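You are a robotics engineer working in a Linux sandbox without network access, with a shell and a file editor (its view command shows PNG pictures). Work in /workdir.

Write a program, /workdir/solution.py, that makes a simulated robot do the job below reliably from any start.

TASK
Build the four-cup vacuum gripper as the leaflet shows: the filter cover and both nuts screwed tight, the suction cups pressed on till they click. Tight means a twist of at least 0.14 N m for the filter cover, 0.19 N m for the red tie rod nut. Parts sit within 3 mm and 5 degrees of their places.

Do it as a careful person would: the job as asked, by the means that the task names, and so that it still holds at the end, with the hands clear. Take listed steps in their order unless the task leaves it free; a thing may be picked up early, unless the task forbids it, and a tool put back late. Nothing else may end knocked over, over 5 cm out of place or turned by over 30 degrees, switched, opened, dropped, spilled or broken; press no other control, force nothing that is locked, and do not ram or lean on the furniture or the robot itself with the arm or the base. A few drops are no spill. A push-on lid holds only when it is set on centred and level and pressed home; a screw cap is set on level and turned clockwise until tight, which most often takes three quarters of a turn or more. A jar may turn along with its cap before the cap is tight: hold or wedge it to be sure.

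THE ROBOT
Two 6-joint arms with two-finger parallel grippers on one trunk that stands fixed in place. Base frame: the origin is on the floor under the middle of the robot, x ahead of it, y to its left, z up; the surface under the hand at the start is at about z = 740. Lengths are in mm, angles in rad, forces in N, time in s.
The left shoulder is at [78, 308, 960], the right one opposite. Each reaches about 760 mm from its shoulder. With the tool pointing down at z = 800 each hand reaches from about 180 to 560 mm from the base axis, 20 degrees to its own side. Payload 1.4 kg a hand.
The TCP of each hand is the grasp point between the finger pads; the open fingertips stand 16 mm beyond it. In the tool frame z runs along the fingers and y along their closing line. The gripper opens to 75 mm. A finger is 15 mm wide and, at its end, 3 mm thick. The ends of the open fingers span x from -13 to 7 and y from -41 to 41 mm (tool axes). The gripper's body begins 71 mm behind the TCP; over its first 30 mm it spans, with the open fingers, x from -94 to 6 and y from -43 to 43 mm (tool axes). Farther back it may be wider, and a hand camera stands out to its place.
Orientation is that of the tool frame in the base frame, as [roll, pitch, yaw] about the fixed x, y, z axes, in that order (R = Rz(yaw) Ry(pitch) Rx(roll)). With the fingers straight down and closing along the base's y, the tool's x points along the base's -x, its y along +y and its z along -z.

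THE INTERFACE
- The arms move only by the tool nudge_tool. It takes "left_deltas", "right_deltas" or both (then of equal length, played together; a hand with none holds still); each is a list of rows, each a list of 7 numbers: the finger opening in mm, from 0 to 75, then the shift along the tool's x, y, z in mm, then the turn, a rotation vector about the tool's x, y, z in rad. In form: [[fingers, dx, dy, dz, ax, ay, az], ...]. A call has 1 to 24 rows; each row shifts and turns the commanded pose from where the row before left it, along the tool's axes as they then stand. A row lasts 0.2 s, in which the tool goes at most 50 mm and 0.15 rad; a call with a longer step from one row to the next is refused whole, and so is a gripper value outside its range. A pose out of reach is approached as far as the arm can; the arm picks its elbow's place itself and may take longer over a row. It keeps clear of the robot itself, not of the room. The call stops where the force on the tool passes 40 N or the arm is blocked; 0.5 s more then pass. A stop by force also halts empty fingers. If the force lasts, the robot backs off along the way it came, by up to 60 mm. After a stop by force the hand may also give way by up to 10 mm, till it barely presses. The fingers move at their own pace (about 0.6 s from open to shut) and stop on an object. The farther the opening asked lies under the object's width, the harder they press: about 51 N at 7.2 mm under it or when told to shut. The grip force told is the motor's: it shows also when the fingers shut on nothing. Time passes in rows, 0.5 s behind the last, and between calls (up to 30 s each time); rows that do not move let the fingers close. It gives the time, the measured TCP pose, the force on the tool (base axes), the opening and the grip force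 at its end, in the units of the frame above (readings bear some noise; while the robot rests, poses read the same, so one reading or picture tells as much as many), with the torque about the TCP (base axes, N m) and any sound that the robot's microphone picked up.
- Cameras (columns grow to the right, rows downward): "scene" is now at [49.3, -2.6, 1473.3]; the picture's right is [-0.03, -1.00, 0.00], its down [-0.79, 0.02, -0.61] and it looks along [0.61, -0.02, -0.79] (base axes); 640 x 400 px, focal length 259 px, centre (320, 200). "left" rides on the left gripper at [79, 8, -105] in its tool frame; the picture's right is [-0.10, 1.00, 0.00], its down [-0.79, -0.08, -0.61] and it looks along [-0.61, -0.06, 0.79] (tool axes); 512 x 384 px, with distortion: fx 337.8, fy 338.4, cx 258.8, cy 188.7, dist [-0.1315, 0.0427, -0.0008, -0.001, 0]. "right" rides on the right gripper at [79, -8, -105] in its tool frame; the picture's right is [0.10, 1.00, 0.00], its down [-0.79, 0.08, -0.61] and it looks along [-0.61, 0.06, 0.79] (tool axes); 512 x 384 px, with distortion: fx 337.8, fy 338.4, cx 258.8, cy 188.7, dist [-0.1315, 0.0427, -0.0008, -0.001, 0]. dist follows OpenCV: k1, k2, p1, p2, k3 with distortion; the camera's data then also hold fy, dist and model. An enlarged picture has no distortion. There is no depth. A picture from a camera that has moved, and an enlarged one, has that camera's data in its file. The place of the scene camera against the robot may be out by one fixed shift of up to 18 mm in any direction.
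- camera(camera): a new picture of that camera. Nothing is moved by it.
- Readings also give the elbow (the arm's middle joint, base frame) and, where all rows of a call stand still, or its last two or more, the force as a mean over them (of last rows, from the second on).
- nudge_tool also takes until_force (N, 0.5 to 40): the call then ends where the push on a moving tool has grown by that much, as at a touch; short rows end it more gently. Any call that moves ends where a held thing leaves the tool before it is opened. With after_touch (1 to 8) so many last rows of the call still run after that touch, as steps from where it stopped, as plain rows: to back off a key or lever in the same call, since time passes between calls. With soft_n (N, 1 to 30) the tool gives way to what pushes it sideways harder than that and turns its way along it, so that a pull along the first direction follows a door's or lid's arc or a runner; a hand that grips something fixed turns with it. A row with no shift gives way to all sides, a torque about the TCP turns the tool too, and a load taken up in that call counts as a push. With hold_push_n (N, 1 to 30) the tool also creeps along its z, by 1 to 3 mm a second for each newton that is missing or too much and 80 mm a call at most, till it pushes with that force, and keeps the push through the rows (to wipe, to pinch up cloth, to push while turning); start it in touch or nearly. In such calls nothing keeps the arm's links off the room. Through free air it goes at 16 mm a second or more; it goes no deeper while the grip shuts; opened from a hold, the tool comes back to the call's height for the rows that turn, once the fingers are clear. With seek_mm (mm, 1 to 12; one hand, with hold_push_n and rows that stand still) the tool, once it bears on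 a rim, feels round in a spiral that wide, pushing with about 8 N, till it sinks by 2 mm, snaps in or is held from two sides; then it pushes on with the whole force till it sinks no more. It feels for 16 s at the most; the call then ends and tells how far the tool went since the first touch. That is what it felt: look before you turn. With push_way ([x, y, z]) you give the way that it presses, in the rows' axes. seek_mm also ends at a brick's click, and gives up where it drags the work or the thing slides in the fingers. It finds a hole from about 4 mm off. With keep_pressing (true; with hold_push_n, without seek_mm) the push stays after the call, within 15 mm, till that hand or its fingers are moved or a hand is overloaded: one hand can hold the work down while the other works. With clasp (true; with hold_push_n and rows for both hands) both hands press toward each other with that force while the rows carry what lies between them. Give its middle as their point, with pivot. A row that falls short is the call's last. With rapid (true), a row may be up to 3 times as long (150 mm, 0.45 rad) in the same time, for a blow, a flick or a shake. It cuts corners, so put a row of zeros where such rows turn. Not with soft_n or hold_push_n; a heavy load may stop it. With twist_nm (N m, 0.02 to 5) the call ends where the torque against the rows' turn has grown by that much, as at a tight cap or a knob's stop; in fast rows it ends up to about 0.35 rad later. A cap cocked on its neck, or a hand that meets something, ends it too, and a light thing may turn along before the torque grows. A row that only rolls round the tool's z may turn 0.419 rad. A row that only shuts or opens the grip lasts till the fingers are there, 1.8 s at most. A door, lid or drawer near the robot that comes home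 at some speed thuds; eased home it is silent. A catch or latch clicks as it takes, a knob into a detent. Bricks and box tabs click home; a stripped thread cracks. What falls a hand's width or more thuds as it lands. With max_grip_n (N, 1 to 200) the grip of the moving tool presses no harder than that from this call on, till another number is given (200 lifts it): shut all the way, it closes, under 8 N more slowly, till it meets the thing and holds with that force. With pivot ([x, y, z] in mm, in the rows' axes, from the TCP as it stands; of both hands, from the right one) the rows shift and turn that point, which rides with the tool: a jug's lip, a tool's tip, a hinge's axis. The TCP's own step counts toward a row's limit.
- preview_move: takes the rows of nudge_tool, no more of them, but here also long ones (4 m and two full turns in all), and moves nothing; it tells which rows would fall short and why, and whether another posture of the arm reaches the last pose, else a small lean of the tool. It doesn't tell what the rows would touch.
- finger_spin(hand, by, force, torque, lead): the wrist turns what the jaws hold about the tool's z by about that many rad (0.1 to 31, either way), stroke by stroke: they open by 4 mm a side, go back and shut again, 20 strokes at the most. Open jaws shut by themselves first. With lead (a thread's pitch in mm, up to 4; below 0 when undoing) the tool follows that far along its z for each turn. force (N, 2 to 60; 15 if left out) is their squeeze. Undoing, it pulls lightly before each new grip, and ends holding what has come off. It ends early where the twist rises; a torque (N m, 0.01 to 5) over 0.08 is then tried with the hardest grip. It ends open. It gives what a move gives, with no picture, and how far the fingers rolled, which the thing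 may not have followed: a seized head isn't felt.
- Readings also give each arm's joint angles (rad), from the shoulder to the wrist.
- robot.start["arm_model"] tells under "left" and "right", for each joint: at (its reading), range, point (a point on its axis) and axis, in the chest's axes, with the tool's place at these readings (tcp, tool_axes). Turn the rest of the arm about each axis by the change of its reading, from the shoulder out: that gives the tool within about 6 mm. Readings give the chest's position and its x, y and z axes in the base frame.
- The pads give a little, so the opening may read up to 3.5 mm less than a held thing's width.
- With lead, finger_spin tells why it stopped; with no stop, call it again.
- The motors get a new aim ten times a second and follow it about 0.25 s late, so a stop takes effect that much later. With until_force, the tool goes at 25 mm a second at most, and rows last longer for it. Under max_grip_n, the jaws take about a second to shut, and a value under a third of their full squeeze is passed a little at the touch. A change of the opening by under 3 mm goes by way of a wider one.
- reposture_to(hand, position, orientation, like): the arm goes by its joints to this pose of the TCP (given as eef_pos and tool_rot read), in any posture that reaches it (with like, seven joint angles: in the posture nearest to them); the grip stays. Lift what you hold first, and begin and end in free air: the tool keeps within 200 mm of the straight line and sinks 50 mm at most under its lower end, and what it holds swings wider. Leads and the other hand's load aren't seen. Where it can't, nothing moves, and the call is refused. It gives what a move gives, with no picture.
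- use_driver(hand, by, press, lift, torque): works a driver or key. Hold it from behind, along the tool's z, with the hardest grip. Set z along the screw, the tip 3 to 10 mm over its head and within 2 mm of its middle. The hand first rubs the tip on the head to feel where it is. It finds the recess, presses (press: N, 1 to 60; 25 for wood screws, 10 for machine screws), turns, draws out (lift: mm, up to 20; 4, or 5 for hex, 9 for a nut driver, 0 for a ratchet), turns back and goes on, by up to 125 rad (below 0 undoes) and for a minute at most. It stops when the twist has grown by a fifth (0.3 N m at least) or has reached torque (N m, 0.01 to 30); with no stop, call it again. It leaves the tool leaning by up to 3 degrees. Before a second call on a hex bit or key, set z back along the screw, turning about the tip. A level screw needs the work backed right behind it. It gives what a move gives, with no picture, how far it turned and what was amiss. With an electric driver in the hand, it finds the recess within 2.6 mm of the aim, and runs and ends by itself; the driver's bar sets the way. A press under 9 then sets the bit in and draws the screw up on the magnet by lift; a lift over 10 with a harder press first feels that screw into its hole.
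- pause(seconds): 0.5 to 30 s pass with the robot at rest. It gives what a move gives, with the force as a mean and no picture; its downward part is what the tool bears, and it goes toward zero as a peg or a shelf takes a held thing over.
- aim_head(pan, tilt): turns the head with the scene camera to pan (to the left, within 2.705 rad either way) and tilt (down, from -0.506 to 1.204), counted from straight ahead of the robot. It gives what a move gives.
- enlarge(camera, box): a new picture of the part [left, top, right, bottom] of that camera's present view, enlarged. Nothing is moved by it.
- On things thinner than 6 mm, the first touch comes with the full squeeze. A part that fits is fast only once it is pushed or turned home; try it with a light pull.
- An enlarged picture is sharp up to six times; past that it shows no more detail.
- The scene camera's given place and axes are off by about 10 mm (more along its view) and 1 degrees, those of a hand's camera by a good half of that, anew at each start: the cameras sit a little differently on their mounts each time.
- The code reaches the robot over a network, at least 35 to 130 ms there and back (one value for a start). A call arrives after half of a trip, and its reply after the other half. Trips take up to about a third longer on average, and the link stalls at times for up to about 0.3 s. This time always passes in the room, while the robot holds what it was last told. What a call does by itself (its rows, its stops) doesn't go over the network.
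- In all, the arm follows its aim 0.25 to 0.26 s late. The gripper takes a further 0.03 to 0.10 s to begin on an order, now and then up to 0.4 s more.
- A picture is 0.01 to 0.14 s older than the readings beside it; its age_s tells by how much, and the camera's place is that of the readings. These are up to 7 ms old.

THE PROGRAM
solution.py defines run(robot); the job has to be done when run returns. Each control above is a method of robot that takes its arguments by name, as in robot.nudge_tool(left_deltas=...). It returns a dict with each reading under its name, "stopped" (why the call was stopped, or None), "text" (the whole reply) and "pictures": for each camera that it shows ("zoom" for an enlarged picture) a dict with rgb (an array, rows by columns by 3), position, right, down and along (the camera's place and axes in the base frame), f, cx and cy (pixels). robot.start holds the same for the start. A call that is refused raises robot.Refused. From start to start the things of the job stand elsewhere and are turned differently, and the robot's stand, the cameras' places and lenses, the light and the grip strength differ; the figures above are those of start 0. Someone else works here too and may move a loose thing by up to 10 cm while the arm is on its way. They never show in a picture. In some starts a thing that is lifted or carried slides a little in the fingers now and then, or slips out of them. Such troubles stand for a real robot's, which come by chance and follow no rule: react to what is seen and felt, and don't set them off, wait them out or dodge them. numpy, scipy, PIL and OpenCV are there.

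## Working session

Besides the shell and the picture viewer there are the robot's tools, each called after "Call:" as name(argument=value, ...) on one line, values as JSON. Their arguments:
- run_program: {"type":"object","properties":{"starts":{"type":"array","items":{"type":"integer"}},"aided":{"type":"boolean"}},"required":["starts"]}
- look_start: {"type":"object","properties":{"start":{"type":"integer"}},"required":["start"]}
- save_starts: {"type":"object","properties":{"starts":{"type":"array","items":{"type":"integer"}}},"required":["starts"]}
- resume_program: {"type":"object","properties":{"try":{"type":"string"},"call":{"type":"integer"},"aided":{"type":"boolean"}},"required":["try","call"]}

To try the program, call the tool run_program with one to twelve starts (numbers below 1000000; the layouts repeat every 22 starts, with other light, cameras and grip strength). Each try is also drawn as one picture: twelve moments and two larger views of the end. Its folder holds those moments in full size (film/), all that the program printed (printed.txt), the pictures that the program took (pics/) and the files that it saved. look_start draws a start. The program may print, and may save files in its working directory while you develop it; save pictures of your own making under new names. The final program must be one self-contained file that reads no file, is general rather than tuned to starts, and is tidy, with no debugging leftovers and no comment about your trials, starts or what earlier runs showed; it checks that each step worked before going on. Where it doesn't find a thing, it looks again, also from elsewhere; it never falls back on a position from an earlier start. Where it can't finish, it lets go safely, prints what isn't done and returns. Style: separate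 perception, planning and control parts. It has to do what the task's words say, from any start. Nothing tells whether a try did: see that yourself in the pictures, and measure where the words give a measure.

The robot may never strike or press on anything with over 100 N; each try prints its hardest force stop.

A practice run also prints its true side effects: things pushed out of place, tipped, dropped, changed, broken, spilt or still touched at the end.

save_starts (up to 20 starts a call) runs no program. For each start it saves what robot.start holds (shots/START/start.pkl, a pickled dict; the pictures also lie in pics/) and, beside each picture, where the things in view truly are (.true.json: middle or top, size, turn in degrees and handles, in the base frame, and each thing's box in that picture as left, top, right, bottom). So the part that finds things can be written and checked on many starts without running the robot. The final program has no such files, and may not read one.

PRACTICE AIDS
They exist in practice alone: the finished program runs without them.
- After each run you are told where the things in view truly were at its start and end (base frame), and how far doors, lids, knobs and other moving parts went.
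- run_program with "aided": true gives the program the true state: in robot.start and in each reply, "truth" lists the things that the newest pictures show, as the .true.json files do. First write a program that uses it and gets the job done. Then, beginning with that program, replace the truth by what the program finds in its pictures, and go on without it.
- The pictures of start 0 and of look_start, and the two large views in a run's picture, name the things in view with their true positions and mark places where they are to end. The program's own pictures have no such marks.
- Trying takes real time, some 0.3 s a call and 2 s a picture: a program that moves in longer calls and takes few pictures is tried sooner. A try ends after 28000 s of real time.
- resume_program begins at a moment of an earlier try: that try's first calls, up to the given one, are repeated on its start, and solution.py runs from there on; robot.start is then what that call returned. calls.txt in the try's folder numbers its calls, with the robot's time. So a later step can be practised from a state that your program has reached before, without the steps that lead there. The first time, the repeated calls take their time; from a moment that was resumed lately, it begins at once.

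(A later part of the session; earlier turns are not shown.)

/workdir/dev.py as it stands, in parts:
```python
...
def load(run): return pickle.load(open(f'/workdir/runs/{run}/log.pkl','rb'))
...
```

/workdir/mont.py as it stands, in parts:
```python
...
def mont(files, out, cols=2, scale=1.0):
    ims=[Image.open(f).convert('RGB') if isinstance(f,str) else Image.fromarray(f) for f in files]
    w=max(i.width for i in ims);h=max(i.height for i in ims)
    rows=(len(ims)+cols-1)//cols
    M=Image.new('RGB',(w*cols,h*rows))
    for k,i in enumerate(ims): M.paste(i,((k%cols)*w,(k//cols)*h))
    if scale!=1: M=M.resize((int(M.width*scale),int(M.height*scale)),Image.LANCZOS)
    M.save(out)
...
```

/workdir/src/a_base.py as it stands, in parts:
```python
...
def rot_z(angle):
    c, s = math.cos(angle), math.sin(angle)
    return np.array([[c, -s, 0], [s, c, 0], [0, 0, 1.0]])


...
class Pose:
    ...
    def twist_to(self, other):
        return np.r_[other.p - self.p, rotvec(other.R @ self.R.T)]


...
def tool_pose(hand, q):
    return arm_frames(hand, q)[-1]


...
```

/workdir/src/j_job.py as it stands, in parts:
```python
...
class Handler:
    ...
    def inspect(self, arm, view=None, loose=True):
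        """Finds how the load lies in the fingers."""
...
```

View /workdir/runs/014_start5/film.png

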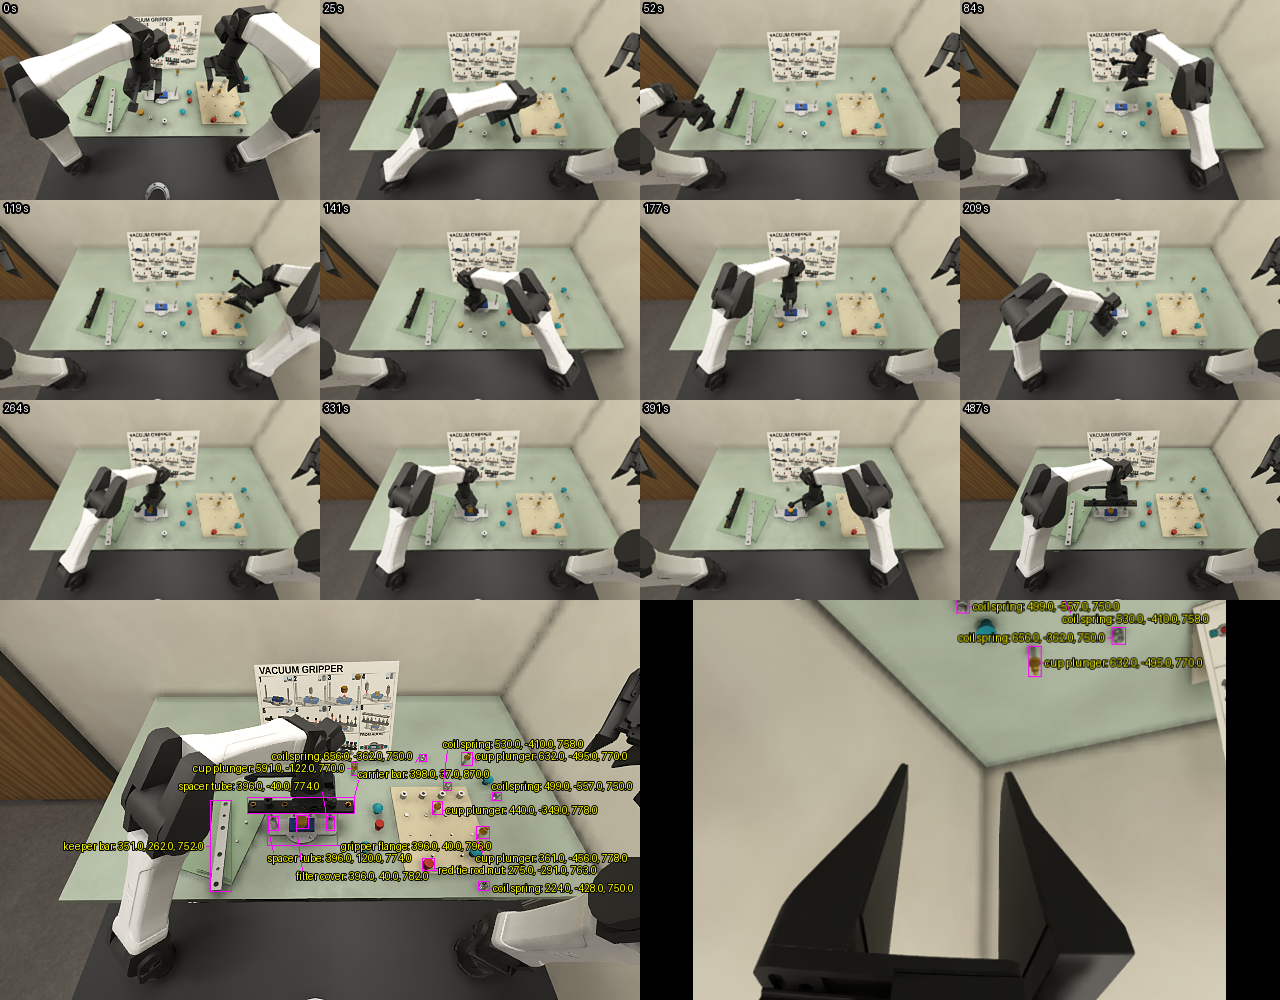

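```bash
cd /workdir && ls runs/001_start0 runs/001_start0/pics runs/003_start0 | head -70; cat runs/014_start5/printed.txt | tail; sed -n 1,200p runs/014_start5/log.txt | cut -c1-170 | sed -n 1,140p
```

```text
runs/001_start0:
calls.txt
film
film.png
pics
printed.txt
solution.py

runs/001_start0/pics:
000_left.json
000_left.png
000_right.json
000_right.png
000_scene.json
000_scene.png
001_zoom.json
001_zoom.png
002_zoom.json
002_zoom.png
003_zoom.json
003_zoom.png
004_zoom.json
004_zoom.png
005_zoom.json
005_zoom.png
006_zoom.json
006_zoom.png
007_zoom.json
007_zoom.png
008_zoom.json
008_zoom.png

runs/003_start0:
calls.txt
film
film.png
pics
printed.txt
solution.py
[69 119s] PLAN flange [446.71  -7.17 796.  ] r dir136 lean0 open41 > r dir135 lean0 open41 0.0 final
[72 129s] sight flange 0.59 0.76 [-0.14  0.56 -0.51] [0.1 0.  0. ]
[76 137s] at grip [-2.45 -1.24 -6.4 ] [-0.6  0.5 -0.1]
[77 139s] at grip [ 0.09 -1.15 -0.15] [ 0.   0.3 -0.1]
[78 140s] width 23.4 24
[80 141s] load 0.53 1051 [0.02 0.39 0.48] [-0.5 -0.3  0.3] at [-0.15  0.39 10.09] 23.4
[80 141s] put down 1.0 -27.331166701145435
[83 147s] lowered [-1.39 -0.41 -1.7 ] [-0.1  0.1 -0.1] F [-0.5, 0.1, -6.3]
[87 151s] sight flange 0.58 0.78 [ 0.37  0.56 -0.  ] [ 0.2 -0.   0.8]
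[87 151s] CHECKPOINT before filter element [ 0.  0. 22.]
[87 151s] PLAN filter element [306.94  51.61 753.02] l dir0 lean0 open33.2 > l dir0 lean0 open33.2 0.0 final
[91 162s] sight filter element 0.7 0.44 [-0.99 -0.73  1.34] [-0.  -0.4 -0. ]
[95 169s] at grip [-1.41  1.26 -3.29] [0.2 0.2 0. ]
[96 171s] at grip [ 0.74 -0.42  1.22] [-0.1 -0.1 -0.1]
[97 173s] width 15.8 16.2
[99 174s] load 0.71 155 [ 1.08  0.09 -0.3 ] [ 0.1 -1.  -0. ] at [-0.87  0.09  7.88] 15.8
[101 177s] assembly 0.59 982 [-0.57  1.16 -0.58] [-0.2 -0.5  0. ]
[102 177s] load 0.8 154 [-0.2  -0.03  0.29] [ 0.1 -0.   0. ] at [-1.07  0.06  8.17] 15.8
[102 177s] offer 18.0 [ -2.12   1.64 -20.76] [0.4 1.2 0. ]
[105 183s] settled [-0.32  0.22  0.49] [-0.  -0.   0.1]
[106 183s] assembly 0.56 936 [-0.52 -0.69  0.07] [-0.3 -0.3 -0. ]
[107 183s] load 0.84 154 [ 0.1   0.   -0.11] [-0.   0.1 -0. ] at [-0.97  0.07  8.06] 15.8
[107 183s] offer 3.5 [ -0.43  -0.38 -13.47] [-0.1  0.  -0. ]
[110 189s] settled [0.84 0.4  1.25] [-0.2 -0.1  0. ]
[111 189s] assembly 0.56 900 [ 0.16 -0.2   0.17] [-0.2 -0.3  0. ]
[112 189s] load 0.84 155 [ 0.03  0.01 -0.05] [-0. -0. -0.] at [-0.94  0.08  8.02] 15.8
[112 189s] offer 3.5 [1.08 0.16 1.31] [-0.2  0.  -0. ]
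[115 194s] settled [ 0.11  0.35 -0.18] [ 0.1 -0.  -0. ]
[115 194s] rise 0
[116 196s] lowered [ -1.43   1.23 -12.57] [ 0.5  0.4 -0.1] F [1.8, -0.2, 7.9]
[117 197s] SHORT filter element 12.6
[120 200s] assembly 0.59 988 [-0.27  0.13  0.21] [-0.1 -0.5 -0.2]
[121 200s] VERIFY filter element 0.36 [-0.62 -0.09 22.57] [-0.01  0.01  1.  ]
[121 200s] CHECKPOINT before filter cover [ 0.  0. 28.]
[121 200s] PLAN filter cover [339.13 107.22 751.78] l dir-135 lean0 open48.2 > l dir30 lean0 open48.2 0.0 final
[123 205s] sight filter cover 0.48 0.81 [2.03 0.17 1.19] [-0.5  0.3 -0.1]
[127 212s] at grip [-0.8   0.65 -0.46] [-0.   0.   0.2]
[128 214s] at grip [ 0.68 -0.75  0.65] [-0.   0.  -0.4]
[129 216s] width 31.3 31.2
[131 217s] load 0.65 343 [ 1.79  0.2  -2.54] [-0.2 -1.4 -0. ] at [0.61 0.2  6.31] 31.3
[134 226s] assembly 0.56 956 [0.99 0.59 0.2 ] [-0.  -0.4  0.4]
[135 226s] load 0.6 343 [ 0.13  0.02 -0.15] [-0.   0.1  0. ] at [0.74 0.21 6.16] 31.3
[135 226s] offer 18.0 [  1.99   3.08 -21.16] [-0.8  1.6 -0. ]
[138 232s] settled [ 0.53 -0.11  0.94] [ 0.2 -0.5  0.2]
[139 232s] assembly 0.54 831 [-0.48 -0.73 -0.47] [ 0.  -0.5 -0.3]
[140 232s] load 0.61 343 [-0.   -0.01 -0.01] [-0.  0. -0.] at [0.73 0.21 6.15] 31.3
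[140 232s] offer 3.5 [ -0.05  -0.94 -14.24] [ 0.3 -0.7  0. ]
[143 238s] settled [-0.64  0.02 -0.05] [0.1 0.3 0. ]
[144 238s] assembly 0.5 758 [ 0.32  0.36 -0.44] [ 0.1 -0.6  0.1]
[145 238s] load 0.62 343 [-0.   -0.01 -0.01] [-0.1  0.  -0. ] at [0.73 0.2  6.13] 31.3
[145 238s] offer 3.5 [-0.36  0.31 -0.02] [0.2 0.3 0. ]
[148 243s] settled [ 0.62 -0.06  0.18] [-0.2 -0.4  0. ]
[148 243s] rise 0
[149 245s] lowered [ 0.51  0.23 -8.81] [ 0.1 -0.   0.2] F [0.6, 0.5, 7.4]
[150 246s] SHORT filter cover 8.8
[150 246s] span 75
[152 249s] turn 30 z 35.84 [0.2  0.17 1.24] [ 0.2  0.1 -0.4] T [-0.13, 0.07, 0.02] F [-0.2, 1.4, 3.6] 31.7
[153 252s] turn 60 z 35.68 [-0.33 -0.22  0.16] [-0.  -0.1 -0.2] T [0.02, 0.0, 0.03] F [-0.8, 0.2, 3.3] 31.7
[159 262s] turn 90 z 35.94 [-0.57 -0.64  0.55] [ 0.3  0.1 -0.7] T [0.09, -0.01, 0.04] F [0.2, -0.1, 2.0] 31.7
[160 264s] turn 120 z 36.18 [-0.34 -0.2  -0.23] [ 0.  -0.1  0.1] T [-0.1, 0.08, 0.07] F [-0.5, -0.4, 1.7] 31.7
[166 274s] turn 150 z 35.94 [0.12 0.07 0.45] [ 0.3  0.2 -0.7] T [0.07, 0.0, 0.03] F [0.0, 0.7, 1.6] 31.7
[167 276s] turn 180 z 35.79 [ 0.06 -0.2   0.16] [-0.1 -0.   0.1] T [-0.06, 0.03, 0.02] F [-0.9, 0.3, 1.6] 31.7
[173 286s] turn 210 z 35.84 [ 0.11 -0.33  0.84] [ 0.2  0.1 -0.4] T [-0.03, 0.03, -0.02] F [-0.3, 0.2, 1.3] 31.7
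[174 289s] turn 240 z 36.11 [ 0.06 -0.09 -0.26] [-0.4  0.1  0. ] T [-0.06, 0.01, 0.02] F [2.9, -1.7, 2.0] 31.7
[180 298s] turn 270 z 38.41 [0.13 0.08 0.58] [ 0.2 -0.5 -0.8] T [-0.01, -0.06, 0.03] F [0.4, -0.7, 4.3] 31.7
[181 301s] turn 300 z 37.99 [ 0.39 -0.5   0.41] [ 0.3  0.2 -0.1] T [0.0, 0.01, 0.0] F [-0.1, 0.2, 2.0] 31.7
[187 311s] turn 330 z 38.05 [-0.15 -0.03  0.83] [ 0.1  0.3 -1. ] T [-0.03, 0.07, 0.03] F [-1.4, 0.5, 1.6] 31.3
[188 313s] turn 360 z 38.08 [-0.34 -0.21 -0.02] [ 0.  -0.1  0.4] T [0.01, -0.05, 0.04] F [-1.0, 1.1, 2.3] 31.3
[194 323s] turn 390 z 38.73 [-0.08  0.07  0.56] [ 0.2 -0.2 -0.3] T [-0.03, 0.01, 0.01] F [-1.3, 0.8, 0.5] 31.7
[195 325s] turn 420 z 38.58 [-0.21 -0.42  0.15] [ 0.1 -0.  -0.2] T [-0.03, 0.03, 0.0] F [-1.0, 0.6, 1.5] 31.3
[201 335s] turn 450 z 39.24 [ 0.34 -0.53  0.25] [ 0.2 -0.1 -0.7] T [-0.06, -0.01, -0.01] F [-1.2, 1.0, 0.9] 31.3
[202 337s] turn 480 z 38.99 [ 0.06 -0.6   0.26] [-0.2 -0.3  0.2] T [-0.04, 0.01, 0.05] F [-0.1, 0.2, 1.4] 31.3
[210 347s] assembly 0.5 1019 [0.7  0.15 0.08] [ 0.1 -0.2  0.2]
[211 347s] VERIFY filter cover 0.41 [-0.29  0.25 30.91] [-0.02 -0.    1.  ]
[211 347s] CHECKPOINT before spacer [-80.   0.  12.]
[211 347s] PLAN spacer [281.46 -22.4  761.99] r dir0 lean0 open38.6 > r dir-60 lean0 open38.6 0.2 final
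[214 355s] sight spacer 0.73 0.52 [-0.68  0.99  0.96] [-0.1  0.4  0.1]
[217 360s] at grip [-0.44 -0.48 -1.85] [-0.1  0.   0.1]
[218 362s] at grip [0.21 0.74 0.19] [0.2 0.1 0.1]
[219 364s] width 21.2 21.6
[221 366s] load 0.6 264 [ 0.64 -0.12  0.1 ] [-0.2 -1.  -0. ] at [-0.15 -0.12  8.54] 21.2
[223 369s] assembly 0.6 273 [-0.03 -0.01 -1.25] [ 0.7  0.8 -0.9]
[224 369s] load 0.71 264 [ 0.04 -0.01 -0.05] [-0.2 -0.  -0. ] at [-0.11 -0.12  8.5 ] 21.2
[224 369s] offer 18.0 [  1.42  -2.85 -24.76] [0.6 1.7 0. ]
[227 375s] settled [-0.07  0.39  0.66] [-0.3 -0.4  0.2]
[228 375s] assembly 0.64 280 [ 0.26  0.17 -1.19] [ 0.6  1.1 -0.5]
[229 375s] load 0.63 264 [ 0.03 -0.   -0.05] [-0.  0. -0.] at [-0.08 -0.13  8.45] 21.2
[229 375s] offer 3.5 [  0.24   0.9  -13.73] [-0.4 -0.   0. ]
[232 381s] settled [-0.28  0.13 -0.21] [ 0.1 -0.2 -0.1]
[233 381s] assembly 0.61 376 [-0.2   0.37 -1.25] [0.7 0.6 0. ]
[234 381s] load 0.6 264 [-0.03  0.01  0.06] [-0.  0.  0.] at [-0.11 -0.12  8.51] 21.2
[234 381s] offer 3.5 [-1.93  0.34 -0.3 ] [ 0.1 -0.7 -0. ]
[236 385s] settled [-0.13 -0.16  0.14] [ 0.1 -0.1  0.3]
[236 385s] rise 4.5
[238 391s] lowered [-0.67 -1.45 -3.31] [-0.6  0.1  0.1] F [0.1, 0.2, 0.4]
[239 392s] SHORT spacer 3.3
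[242 396s] assembly 0.59 418 [ 0.13 -0.68 -1.46] [0.5 0.8 0.5]
[243 396s] VERIFY spacer 0.73 [-79.19  -0.09  13.73] [ 0.01 -0.01  1.  ]
[243 396s] CHECKPOINT before spacer [80.  0. 12.]
[243 396s] PLAN spacer [582.63  78.94 762.01] l dir0 lean30 open38.6 > l dir0 lean30 open38.6 1.3 final
[246 405s] sight spacer 0.58 0.37 [-0.68  0.34 -0.26] [ 0.4  0.2 -0.2]
[250 412s] at grip [-2.02  0.96 -5.93] [0.3 0.7 0.2]
[251 414s] at grip [0.11 0.07 1.93] [-0.2 -0.1  0.1]
[252 415s] width 21.2 21.6
[254 417s] load 0.69 361 [-0.97 -0.06 -0.37] [ 0.  0. -0.] at [-3.14 -0.06  6.97] 21.2
[256 420s] assembly 0.68 140 [-1.37  0.39 -0.36] [0.1 0.3 0.5]
[257 420s] load 0.77 360 [-0.06  0.03  0.06] [-0.1 -0.   0. ] at [-3.2  -0.02  7.03] 21.2
[257 420s] offer 18.0 [ -3.18   0.77 -23.59] [ 0.2 -0.  -0. ]
[259 424s] settled [-0.19 -0.13  0.11] [-0.1  0.1  0. ]
[260 424s] assembly 0.6 281 [ 1.51  0.44 -0.03] [-0.  -0.4 -0.1]
[261 424s] load 0.77 360 [ 0.01  0.01 -0.01] [-0. -0.  0.] at [-3.19 -0.01  7.03] 21.2
[261 424s] offer 3.5 [ -0.47   0.63 -14.3 ] [-0.3 -0.5 -0. ]
[264 430s] settled [0.52 0.2  0.54] [-0.  -0.1 -0. ]
[265 430s] assembly 0.58 417 [-0.5   0.07  0.54] [ 0.1  0.1 -0. ]
[266 430s] load 0.78 360 [ 0.02 -0.01 -0.02] [ 0.  0. -0.] at [-3.17 -0.02  7.01] 21.2
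[266 430s] offer 3.5 [ 1.46 -0.04  1.32] [0.1 0.4 0. ]
[269 435s] settled [-0.73 -0.65 -0.19] [-0.1  0.1  0.1]
[269 435s] rise 4.507386859688154
[271 442s] lowered [ 0.05  0.43 -0.77] [-0.1 -0.   0.2] F [-0.2, 0.3, 0.0]
[272 443s] SHORT spacer 0.8
[275 446s] assembly 0.52 449 [ 0.1  -0.67  0.4 ] [-0.1 -0.  -0.1]
[276 446s] VERIFY spacer 0.64 [79.8   0.25 10.82] [0.01 0.01 1.  ]
[276 446s] CHECKPOINT before carrier bar [ 0.  0. 56.]
[276 446s] PLAN carrier bar [453.46 382.77 765.95] l dir-5 lean6 open49 > l dir-90 lean6 open49 0.2 final
[278 449s] sight carrier bar 0.83 0.75 [ 0.57  0.42 -1.52] [0.4 0.3 0.1]
[282 456s] at grip [-1.92 -0.63 -2.52] [-0.4  0.3 -0. ]
[283 458s] at grip [0.32 0.29 0.91] [0. 0. 0.]
[284 460s] width 31.7 32
[286 461s] load 0.8 338 [0.39 0.03 0.62] [-0.7 -0.2  0. ] at [-0.63  0.03 12.4 ] 31.7
[288 466s] assembly 0.9 85 [ 0.31 -0.86 -1.76] [-0.2  0.4 -0.4]
[288 466s] load 0.81 336 [-0.21 -0.01  0.28] [ 0.2 -0.2 -0.1] at [-0.84  0.01 12.67] 31.7
[288 466s] offer 18.0 [  1.26  -2.85 -13.39] [-0.4  1.5 -0.7]
[291 472s] settled [ 0.54 -0.98  3.58] [-0.2 -0.2 -0.1]
[292 472s] assembly 0.87 91 [ 0.08  0.28 -1.26] [-0.1  0.1  0.1]
[292 472s] load 0.8 336 [0.02 0.   0.  ] [0. 0. 0.] at [-0.82  0.02 12.68] 31.7
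[292 472s] offer 3.5 [ -0.1   -1.05 -10.41] [-0.1 -0.5  0. ]
[295 477s] settled [ 0.32  0.14 -0.83] [-0.1 -0.1  0.3]
[296 477s] assembly 0.88 108 [ 0.02 -0.16 -1.16] [0.2 0.3 0.4]
[296 477s] load 0.79 337 [ 0.04  0.   -0.07] [-0.1  0.1  0. ] at [-0.78  0.02 12.61] 31.7
[296 477s] offer 3.5 [ 0.76 -0.78 -0.79] [0.2 0.2 0.7]
```

```bash
cd /workdir && ./py - <<'E'
from dev import *
from PIL import Image
ims=[np.array(Image.open(f).convert('RGB')) for f in sorted(glob.glob('runs/001_start0/pics/*zoom.png'))]
print([i.shape for i in ims])
import inspect,mont as M
print(inspect.getsource(M))
M.mont([cv2.resize(i,None,fx=.5,fy=.5,interpolation=cv2.INTER_AREA) for i in ims],4,'tmp/a.png') 
E
ls runs/003_start0/pics | wc -l
```

```text
[(400, 640, 3), (400, 640, 3), (400, 640, 3), (400, 640, 3), (400, 640, 3), (400, 640, 3), (400, 640, 3), (400, 640, 3)]
import sys
from PIL import Image
def mont(files, out, cols=2, scale=1.0):
    ims=[Image.open(f).convert('RGB') if isinstance(f,str) else Image.fromarray(f) for f in files]
    w=max(i.width for i in ims);h=max(i.height for i in ims)
    rows=(len(ims)+cols-1)//cols
    M=Image.new('RGB',(w*cols,h*rows))
    for k,i in enumerate(ims): M.paste(i,((k%cols)*w,(k//cols)*h))
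    if scale!=1: M=M.resize((int(M.width*scale),int(M.height*scale)),Image.LANCZOS)
    M.save(out)
if __name__=='__main__':
    mont(sys.argv[4:],sys.argv[1],int(sys.argv[2]),float(sys.argv[3]))

8Traceback (most recent call last):
  File "<stdin>", line 7, in <module>
  File "/workdir/mont.py", line 6, in mont
    rows=(len(ims)+cols-1)//cols
          ~~~~~~~~^~~~~
TypeError: unsupported operand type(s) for +: 'int' and 'str'
```

```bash
cd /workdir && python3 mont.py tmp/a.png 4 0.5 runs/001_start0/pics/*zoom.png runs/003_start0/pics/*zoom.png
```

```text
Traceback (most recent call last):
  File "/workdir/mont.py", line 12, in <module>
    mont(sys.argv[4:],sys.argv[1],int(sys.argv[2]),float(sys.argv[3]))
    ~~~~^^^^^^^^^^^^^^^^^^^^^^^^^^^^^^^^^^^^^^^^^^^^^^^^^^^^^^^^^^^^^^
  File "/workdir/mont.py", line 4, in mont
    ims=[Image.open(f).convert('RGB') if isinstance(f,str) else Image.fromarray(f) for f in files]
         ~~~~~~~~~~^^^
FileNotFoundError: [Errno 2] No such file or directory: 'runs/003_start0/pics/*zoom.png'
```

View /workdir/tmp/a.png

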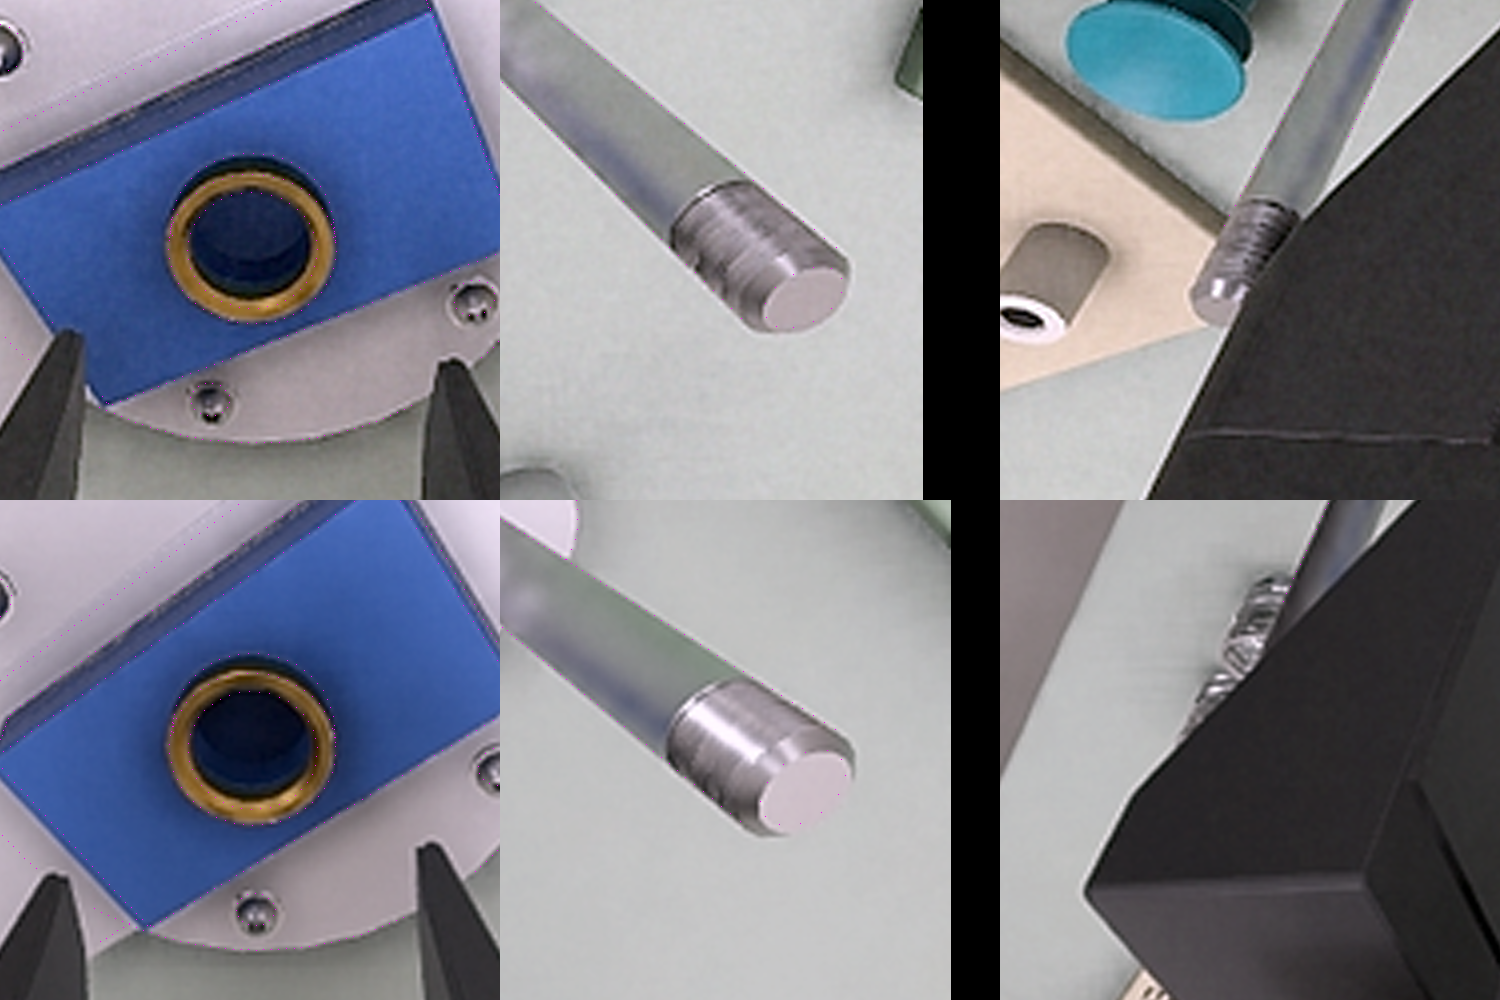

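```bash
cd /workdir && python3 mont.py tmp/a.png 3 0.75 runs/001_start0/pics/*zoom.png
```

```text
(no output)
```

View /workdir/tmp/a.png

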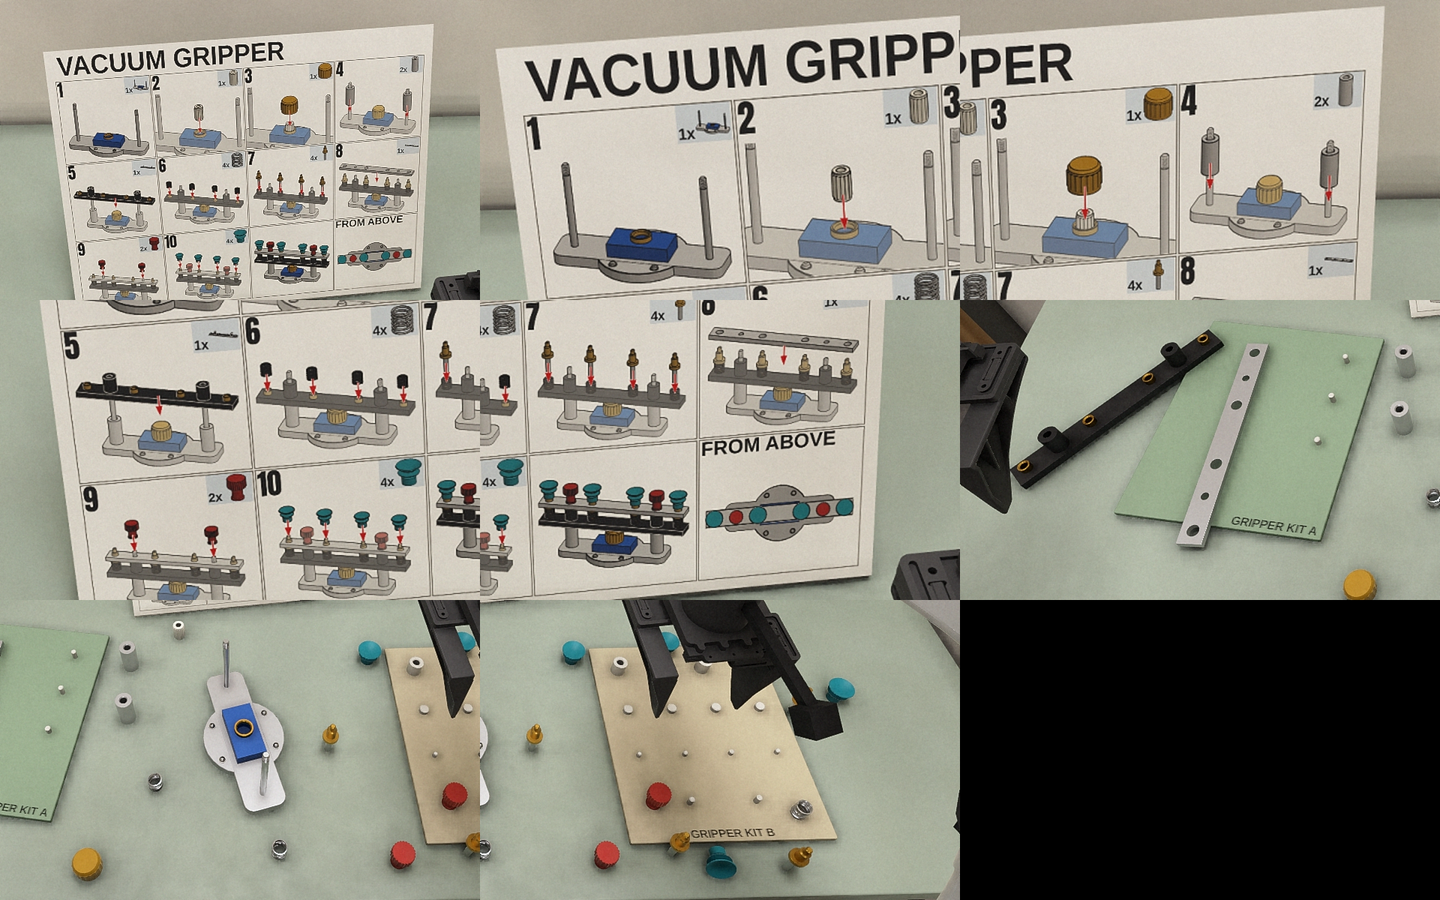

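```bash
cd /workdir && ./py - <<'E'
from dev import *
D=pickle.load(open('runs/015_start5/fr.pkl','rb'))
np.set_printoptions(precision=1)
for rec in D:
    print()
    last=np.zeros(6)
    for k,(c,q,j,F) in enumerate(rec):
        if k in (0,1,2,3,4,6,7,8,9,10,11,12,18,19,20,21,22,23,24,28,29,30) or k>30: print(k,'dc',(1e3*(c-last)),'lag',1e3*(c-q))
        last=c
E
```

```text
0 dc [4. 4. 4. 4. 4. 4.] lag [ -0.4   9.2 -14.9   9.    1.7  -0.3]
1 dc [4. 4. 4. 4. 4. 4.] lag [  3.9  11.9 -12.3   8.9   4.    4.1]
2 dc [4. 4. 4. 4. 4. 4.] lag [ 3.5 10.9 -6.9  4.   4.7 -2.2]
3 dc [4. 4. 4. 4. 4. 4.] lag [  4.1  15.  -13.3   9.5   2.6   2.5]
4 dc [4. 4. 4. 4. 4. 4.] lag [  3.4  17.5 -13.4  11.8   2.8   1.8]
6 dc [4. 4. 4. 4. 4. 4.] lag [  2.2  16.7 -16.   12.5   1.6   4.6]
7 dc [-4. -4. -4. -4. -4. -4.] lag [ 1.8 10.6 -7.1  1.6  2.8 -3.8]
8 dc [-4. -4. -4. -4. -4. -4.] lag [-0.6  6.9 -4.9  0.4 -1.5 -4.2]
9 dc [-4. -4. -4. -4. -4. -4.] lag [-0.4  4.1 -3.3  1.4 -2.9 -5. ]
10 dc [-4. -4. -4. -4. -4. -4.] lag [ 0.8  6.4 -7.5  6.2 -0.2 -5.9]
11 dc [-4. -4. -4. -4. -4. -4.] lag [ 1.1  6.2 -5.6  6.2 -2.  -7.7]
12 dc [-4. -4. -4. -4. -4. -4.] lag [ 0.   8.9 -7.9  7.9 -4.5 -1.9]
18 dc [-4. -4. -4. -4. -4. -4.] lag [-1.4  5.9 -6.6  1.5 -3.6 -8.8]
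19 dc [4. 4. 4. 4. 4. 4.] lag [  2.8   9.  -14.3   8.8   0.3  -2.3]
20 dc [4. 4. 4. 4. 4. 4.] lag [  2.8  13.9 -14.7  11.    0.7  -0.2]
21 dc [4. 4. 4. 4. 4. 4.] lag [ 5.7 11.4 -5.3  5.8  5.   3. ]
22 dc [4. 4. 4. 4. 4. 4.] lag [ 2.2  6.2  0.  -1.6  3.6  2. ]
23 dc [4. 4. 4. 4. 4. 4.] lag [  1.8  10.7 -13.2  10.9   3.3   2.7]
24 dc [4. 4. 4. 4. 4. 4.] lag [  1.7  14.2 -15.1  11.3   2.3  -0.3]
28 dc [4. 4. 4. 4. 4. 4.] lag [  3.7  17.7 -14.7  12.9   2.6   0. ]
29 dc [0. 0. 0. 0. 0. 0.] lag [  3.9  16.4 -13.1  10.4   3.3   0.3]
30 dc [0. 0. 0. 0. 0. 0.] lag [  3.8  16.8 -13.8  10.6   3.3   0.2]
31 dc [-19.1  16.  -48.5  15.9 -35.1 -26.1] lag [ -1.8  14.9 -11.7   8.   -5.4  -5.5]
32 dc [ 25.3 -43.3  32.4 -73.7  35.3   9.2] lag [ 3.1 -3.6  3.  -6.8 -0.1 -3.6]
33 dc [-39.8  30.3 -19.7  34.1 -49.6 -10.8] lag [-0.8 14.4 -5.   3.4 -0.  -5. ]
34 dc [-10.1 -42.1  35.8 -13.8  28.1  46.2] lag [-0.8  2.6 -5.3  4.2  1.8 -3.8]
35 dc [ 60.7  37.  -16.7  -0.3 -26.   -0.9] lag [  1.1  23.9 -17.9  12.1  -2.3  -4.3]
36 dc [-35.6 -48.7   6.6  40.   36.2  -4.2] lag [  0.7   8.6 -17.1  17.7   1.1  -2.2]
37 dc [-38.1  33.  -13.1 -57.1   2.3  -5.2] lag [  1.   15.  -11.2   3.7   0.3   0.3]
38 dc [ 44.3 -21.5  30.4  35.8 -10.4  -8. ] lag [  5.4   5.  -10.5   6.7   3.2   2.3]
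39 dc [-35.6  44.8 -12.5  22.2 -25.5   3.9] lag [ 1.  12.5 -6.6  8.  -0.1  2.9]
40 dc [  3.5 -59.   13.8   5.9  54.8 -26.4] lag [ 3.9  1.8 -6.8  8.1  5.2 -4.4]
41 dc [  6.6  -6.  -16.8 -11.3  -3.3 -15.2] lag [ 6.4  3.9 -3.5  2.5  3.9 -6.1]
42 dc [ -4.7  50.6  12.7  19.5 -54.8  16. ] lag [ 0.4  9.1 -6.9  6.5 -2.4  0.4]
43 dc [ 54.4 -17.3 -17.2 -75.1  41.8  35. ] lag [  3.1   3.9 -12.4   6.2   5.1   5.5]
44 dc [ -5.4  37.    5.7  17.7   7.6 -56.6] lag [-0.3 11.3 -3.1  4.3  7.4 -0.4]
45 dc [0. 0. 0. 0. 0. 0.] lag [ 1.4 11.9 -4.6  5.4  6.4 -0.7]

0 dc [4. 4. 4. 4. 4. 4.] lag [ 1.2 -0.4 -4.9  7.1  3.6  1.6]
1 dc [4. 4. 4. 4. 4. 4.] lag [ 1.1  0.9 -3.8  4.7  6.9  3. ]
2 dc [4. 4. 4. 4. 4. 4.] lag [ 3.4  1.7 -7.3  8.1 11.5  4.8]
3 dc [4. 4. 4. 4. 4. 4.] lag [-1.2  1.3 -6.4  5.6  5.  -2.1]
4 dc [4. 4. 4. 4. 4. 4.] lag [  2.2   1.5 -11.1  12.    9.    1.3]
6 dc [4. 4. 4. 4. 4. 4.] lag [ 1.7  1.7 -9.4 13.6 10.3 -1.4]
7 dc [-4. -4. -4. -4. -4. -4.] lag [-2.  -3.7 -4.4  3.9  6.6 -5.3]
8 dc [-4. -4. -4. -4. -4. -4.] lag [-1.4 -7.3 -3.4  3.6  3.7 -2.2]
9 dc [-4. -4. -4. -4. -4. -4.] lag [-3.7 -8.3 -9.8  9.7  2.8 -7.1]
10 dc [-4. -4. -4. -4. -4. -4.] lag [-6.  -7.  -8.6 11.6  6.  -2.9]
11 dc [-4. -4. -4. -4. -4. -4.] lag [-3.8 -9.2 -5.8  2.6  5.5 -5.3]
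12 dc [-4. -4. -4. -4. -4. -4.] lag [ -4.6 -12.1  -2.5   0.3   1.4  -8.9]
18 dc [-4. -4. -4. -4. -4. -4.] lag [ -1.2  -9.6 -10.6   8.7   4.6  -7.4]
19 dc [4. 4. 4. 4. 4. 4.] lag [-0.9 -5.7 -7.3 11.9  5.4 -4.6]
20 dc [4. 4. 4. 4. 4. 4.] lag [  2.9  -2.6 -10.2   9.4   9.5  -1.8]
21 dc [4. 4. 4. 4. 4. 4.] lag [  3.1   2.  -14.8  18.6  11.5   0.2]
22 dc [4. 4. 4. 4. 4. 4.] lag [  0.4   5.2 -11.1  13.4   9.5   2.9]
23 dc [4. 4. 4. 4. 4. 4.] lag [  1.7   5.4 -12.3  13.    7.7  -0.8]
24 dc [4. 4. 4. 4. 4. 4.] lag [-0.2  0.6 -7.6  8.7  5.4  1.3]
28 dc [4. 4. 4. 4. 4. 4.] lag [  4.2   3.1 -16.8  15.    9.9  -2.2]
29 dc [0. 0. 0. 0. 0. 0.] lag [  1.7   3.5 -16.2  13.7  11.2  -3.5]
30 dc [0. 0. 0. 0. 0. 0.] lag [  1.7   3.5 -16.2  13.7  11.2  -3.5]
31 dc [-19.1  16.  -48.5  15.9 -35.1 -26.1] lag [ -3.9  -0.8 -10.7  10.6   5.3  -7.6]
32 dc [ 25.3 -43.3  32.4 -73.7  35.3   9.2] lag [  3.4 -12.3  -4.6   0.1  11.5  -0.5]
33 dc [-39.8  30.3 -19.7  34.1 -49.6 -10.8] lag [ -3.3   6.5 -17.2  15.4   6.3  -1.7]
34 dc [-10.1 -42.1  35.8 -13.8  28.1  46.2] lag [ -6.1 -12.1  -7.1   4.5   5.2   1.6]
35 dc [ 60.7  37.  -16.7  -0.3 -26.   -0.9] lag [  0.2   4.4 -15.9  13.3   4.2  -0.2]
36 dc [-35.6 -48.7   6.6  40.   36.2  -4.2] lag [  1.2 -11.8  -6.    3.1  13.2  -3. ]
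37 dc [-38.1  33.  -13.1 -57.1   2.3  -5.2] lag [  0.4   5.4 -15.2  10.6  11.2  -4.6]
38 dc [ 44.3 -21.5  30.4  35.8 -10.4  -8. ] lag [ 1.8 -8.6 -8.4  3.8  3.7 -5.1]
39 dc [-35.6  44.8 -12.5  22.2 -25.5   3.9] lag [-1.5  1.2 -7.9  8.7  5.3 -1.8]
40 dc [  3.5 -59.   13.8   5.9  54.8 -26.4] lag [-1.7 -8.6 -6.6  5.5  9.3 -1.1]
41 dc [  6.6  -6.  -16.8 -11.3  -3.3 -15.2] lag [ 4.9 -9.7 -9.6  4.1  8.8 -4.2]
42 dc [ -4.7  50.6  12.7  19.5 -54.8  16. ] lag [ -1.1   6.1 -12.5  17.2   1.9  -1.9]
43 dc [ 54.4 -17.3 -17.2 -75.1  41.8  35. ] lag [  0.3  -9.3 -14.1   2.6   8.3   1.7]
44 dc [ -5.4  37.    5.7  17.7   7.6 -56.6] lag [ -2.4   7.6 -12.5  14.2  11.1  -2.6]
45 dc [0. 0. 0. 0. 0. 0.] lag [ -2.6   7.7 -12.2  13.8  11.   -2.8]
```

```bash
cd /workdir && ./py - <<'E'
from dev import *
D=pickle.load(open('runs/015_start5/fr.pkl','rb'))
np.set_printoptions(precision=1)
for rec in D[:1]:
    q0=np.mean([j-q for c,q,j,F in rec],0); print(q0)
    last=np.zeros(6)
    for k,(c,q,j,F) in enumerate(rec):
        P=tool_pose('right',q0+c); t=P.twist_to(tool_pose('right',q0+q)); Rz=rot_z(q0[0]).T
        dc=tool_pose('right',q0+last).twist_to(P)
        print(k,'dc',Rz@dc[:3],'off',Rz@t[:3],1e3*(Rz@t[3:]),'lagJ',1e3*(c-j+q0),'F',Rz@F)
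        last=c
E
```

```text
[ 0.8  0.8  1.   1.3  1.6 -0.2]
0 dc [-2.2  1.2 -2.4] off [-0.9  0.5  0.2] [ 1.7 -3.3  0.2] lagJ [ -0.    8.7 -14.3   8.9   1.9   0.9] F [-3.1 -0.  -0.6]
1 dc [-2.2  1.2 -2.3] off [-0.1 -1.2  1.8] [ 3.9 -8.6  0.3] lagJ [  4.   13.7 -15.3  10.9   3.9   2.9] F [ 0.6 -0.2 -0.6]
2 dc [-2.2  1.2 -2.3] off [-0.1 -0.6  2.7] [ 4.8 -7.9 -5.6] lagJ [ 3.  10.7 -6.3  2.9  3.9 -2.1] F [-3.7 -0.5 -1.3]
3 dc [-2.2  1.2 -2.3] off [-0.1 -1.4  2.8] [  2.7 -11.1  -1.6] lagJ [  4.   14.7 -16.3  11.9   0.9   1.9] F [ 3.5  0.1 -0.5]
4 dc [-2.3  1.1 -2.2] off [ 0.6 -1.   3.6] [  3.1 -15.8  -1.6] lagJ [  4.   17.7 -15.3  11.9   3.9   2.9] F [ 4.2 -0.3  0.8]
5 dc [-2.3  1.1 -2.2] off [ 0.2 -0.9  3.5] [  5.5 -11.6   0.4] lagJ [  5.   14.7 -10.3   7.9   5.9   4.9] F [-0.1  0.5 -0.5]
6 dc [-2.3  1.1 -2.2] off [ 0.2 -0.8  2.7] [  2.  -13.1   2.4] lagJ [  2.   16.7 -13.3   9.9   2.9   3.9] F [0.7 0.4 0.9]
7 dc [ 2.3 -1.1  2.2] off [-0.7 -0.1  2.6] [ 2.9 -5.1 -5.6] lagJ [ 1.  10.7 -6.3  0.9  1.9 -2.1] F [-0.1 -0.1  0.6]
8 dc [ 2.3 -1.1  2.2] off [-0.7  0.2  1.7] [-1.4 -2.4 -3.6] lagJ [-1.   6.7 -3.3 -2.1 -2.1 -4.1] F [-2.3 -0.6 -0.3]
9 dc [ 2.3 -1.1  2.2] off [-0.3 -0.1  0.9] [-2.8 -2.2 -4.6] lagJ [-0.   4.7 -5.3  2.9 -2.1 -5.1] F [ 1.6 -0.8  0.1]
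10 dc [ 2.2 -1.2  2.3] off [-0.  -0.1  0.7] [ 0.  -5.  -6.7] lagJ [-0.   5.7 -8.3  5.9 -1.1 -5.1] F [1.  0.  0.1]
11 dc [ 2.2 -1.2  2.3] off [ 0.4 -0.5  1.1] [-1.7 -6.8 -8.9] lagJ [ 1.   6.7 -8.3  8.9 -1.1 -8.1] F [ 1.1  0.8 -0.5]
12 dc [ 2.2 -1.2  2.3] off [ 0.5 -0.7  1.7] [-4.4 -8.9 -2.2] lagJ [ -0.    9.7 -10.3   8.9  -4.1  -1.1] F [ 1.  -0.8 -0.6]
13 dc [ 2.2 -1.2  2.4] off [ 0.3 -0.7  2.7] [-2.7 -5.8 -6.3] lagJ [ 2.   5.7  0.7 -1.1 -2.1 -5.1] F [3.3 0.4 0.6]
14 dc [ 2.2 -1.2  2.4] off [-0.4 -0.5  0.3] [-4.3 -2.4 -7.5] lagJ [-1.   5.7 -8.3  5.9 -5.1 -7.1] F [ 0.9 -0.3  0.5]
15 dc [ 2.2 -1.3  2.4] off [-0.4  0.7  1.8] [-5.7 -4.2 -8. ] lagJ [ -3.    6.7  -5.3   1.9  -7.1 -10.1] F [-2.5 -1.1  0. ]
16 dc [ 2.1 -1.3  2.5] off [-1.1 -0.2  0.8] [ 3.   0.6 -4.4] lagJ [ 2.   6.7 -7.3  2.9  0.9 -3.1] F [-1.9  0.5 -0.2]
17 dc [ 2.1 -1.3  2.5] off [ 0.1 -0.5  1.1] [ 2.  -5.1 -7. ] lagJ [ 1.   5.7 -6.3  5.9  2.9 -4.1] F [ 3.3 -1.4 -0.2]
18 dc [ 2.1 -1.3  2.5] off [-1.   0.4  0.9] [-2.6 -0.4 -7.8] lagJ [-3.   5.7 -5.3 -0.1 -3.1 -8.1] F [-2.7  0.3 -1.3]
19 dc [-2.1  1.3 -2.5] off [-0.9 -1.1  0.3] [ 0.5 -3.4 -5.1] lagJ [  3.    9.7 -13.3   7.9  -1.1  -2.1] F [-3.6 -0.2 -1. ]
20 dc [-2.1  1.3 -2.5] off [-0.2 -1.1  2.2] [  0.6 -10.2  -2.9] lagJ [  2.   13.7 -13.3   9.9  -0.1  -1.1] F [1.2 0.2 0.6]
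21 dc [-2.1  1.3 -2.5] off [ 0.7 -1.8  3.3] [  4.6 -12.   -2.3] lagJ [ 6.  11.7 -7.3  6.9  4.9  2.9] F [ 0.3 -0.4  1. ]
22 dc [-2.2  1.3 -2.4] off [-0.  -0.4  2.6] [ 3.5 -4.7 -0. ] lagJ [ 1.   5.7  1.7 -3.1  1.9  0.9] F [-1.1 -0.4 -0.5]
23 dc [-2.2  1.2 -2.4] off [ 0.1 -0.4  1.1] [ 3.1 -8.5  1.1] lagJ [  2.    9.7 -11.3   9.9   4.9   3.9] F [ 0.6 -0.4  0.8]
24 dc [-2.2  1.2 -2.4] off [-0.1 -0.3  2.1] [  2.4 -10.4  -1.9] lagJ [  2.   13.7 -14.3   9.9   2.9  -1.1] F [-2.8 -0.4  0. ]
25 dc [-2.2  1.2 -2.3] off [ 0.5 -1.7  2.6] [  2.4 -11.   -3.7] lagJ [ 4.  12.7 -8.3  6.9  1.9  0.9] F [ 4.  -0.  -0.2]
26 dc [-2.2  1.2 -2.3] off [-0.  -0.5  2.8] [ 4.6 -7.  -1.6] lagJ [ 3.   9.7 -4.3  2.9  3.9  1.9] F [ 2.2 -0.9  0.2]
27 dc [-2.2  1.2 -2.3] off [-0.5 -1.5  0.9] [ 4.4 -9.7 -3.6] lagJ [  5.   13.7 -19.3  14.9   2.9   1.9] F [0.6 0.6 0.5]
28 dc [-2.3  1.1 -2.2] off [ 0.6 -1.1  3.4] [  2.9 -15.8  -3.6] lagJ [  4.   17.7 -14.3  11.9   3.9   0.9] F [ 0.6 -0.1 -0.2]
29 dc [0. 0. 0.] off [ 0.3 -1.1  3.3] [  3.5 -13.6  -3.6] lagJ [  4.   17.7 -14.3  10.9   3.9   0.9] F [ 0.1 -0.3 -0.1]
30 dc [0. 0. 0.] off [ 0.2 -1.   3.3] [  3.5 -13.6  -3.6] lagJ [  4.   17.7 -14.3  10.9   3.9   0.9] F [-0.7 -0.4 -0.5]
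31 dc [ 7.3 -3.3  4.1] off [-0.   0.1  3.3] [ -5.3 -11.1  -3.8] lagJ [-1.1 12.8 -8.8  6.8 -5.2 -6.3] F [-3.3 -0.2 -0.4]
32 dc [12.6  5.6  8.8] off [-1.2 -1.2 -0.7] [ 0.1  7.5 -6.7] lagJ [ 3.2 -2.6  1.7 -4.8  0.2 -4.1] F [-2.6  0.1 -1.1]
33 dc [-5.3 -9.7 -7.7] off [0.5 0.5 4.8] [  0.1 -12.6  -4.1] lagJ [-1.6 13.8 -3.   1.2 -0.4 -5.9] F [-1.9 -0.6 -0.5]
34 dc [-3.5 -7.   9.1] off [-0.1  0.8 -0.2] [ 2.1 -1.5 -2.8] lagJ [-0.7  2.7 -5.3  4.4  1.7 -3.7] F [ 4.6 -0.6  0.9]
35 dc [  2.   30.5 -11.6] off [ 0.  -0.7  5.5] [ -1.4 -18.   -5.5] lagJ [  1.9  23.7 -20.   15.1  -1.3  -4.5] F [ 2.  -0.6  0.9]
36 dc [ -8.3 -21.7  19.8] off [ 0.6 -0.  -0.8] [ 1.3 -9.3 -2.9] lagJ [  1.3   7.  -15.4  16.1   0.9  -3.8] F [ 1.3 -0.1 -0.1]
37 dc [ 14.8 -17.3 -12. ] off [-1.  -0.3  3.6] [ 0.  -7.5 -0.6] lagJ [  1.2  15.  -10.5   2.9   2.2   0.1] F [-1.9  0.9  0. ]
38 dc [-14.2  20.7   2.8] off [-0.7 -1.9 -0.5] [ 3.1 -1.2 -2.9] lagJ [  5.4   6.5 -12.1   6.7   3.8   1.1] F [-1.4  0.3  0.1]
39 dc [ -5.4 -10.6 -14.6] off [ 1.1 -0.6  3.3] [ -0.5 -14.    1.9] lagJ [ 1.8 10.3 -5.6  6.9 -0.8  3.1] F [ 2.7 -0.1  0.7]
40 dc [-1.3 -8.8 21.3] off [ 0.3 -0.6 -1.1] [ 5.3 -3.3 -8.1] lagJ [ 5.3  2.2 -6.9  8.8  5.  -5.4] F [ 1.9 -0.5  0. ]
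41 dc [7.3 2.5 5.7] off [-0.2 -1.8  0.7] [  4.2  -3.  -12.3] lagJ [ 5.9  3.3 -4.6  2.5  3.7 -6.6] F [ 3.  -0.3  0.8]
42 dc [-10.6   8.  -22.7] off [ 0.4 -0.6  1.9] [-2.6 -8.6  0. ] lagJ [ 0.2  8.9 -3.9  5.  -2.1  0.4] F [-2.6  0.1 -0.8]
43 dc [23.4 17.8  8.6] off [-1.3 -0.8 -1.4] [4.5 2.4 2.9] lagJ [  3.6   3.5 -11.1   4.9   5.8   5.4] F [-3.5 -0.6 -0.6]
44 dc [ -7.4  -6.3 -16. ] off [1.  1.4 3.7] [  7.7 -12.3   0.2] lagJ [ 0.1 12.6 -3.5  5.6  6.4 -0.2] F [ 2.1 -0.6  0.3]
45 dc [0. 0. 0.] off [1.  0.5 3.6] [  6.8 -12.6  -1.8] lagJ [ 1.1 10.6 -3.5  5.6  6.4 -0.2] F [-0.3  0.3  0.7]
```

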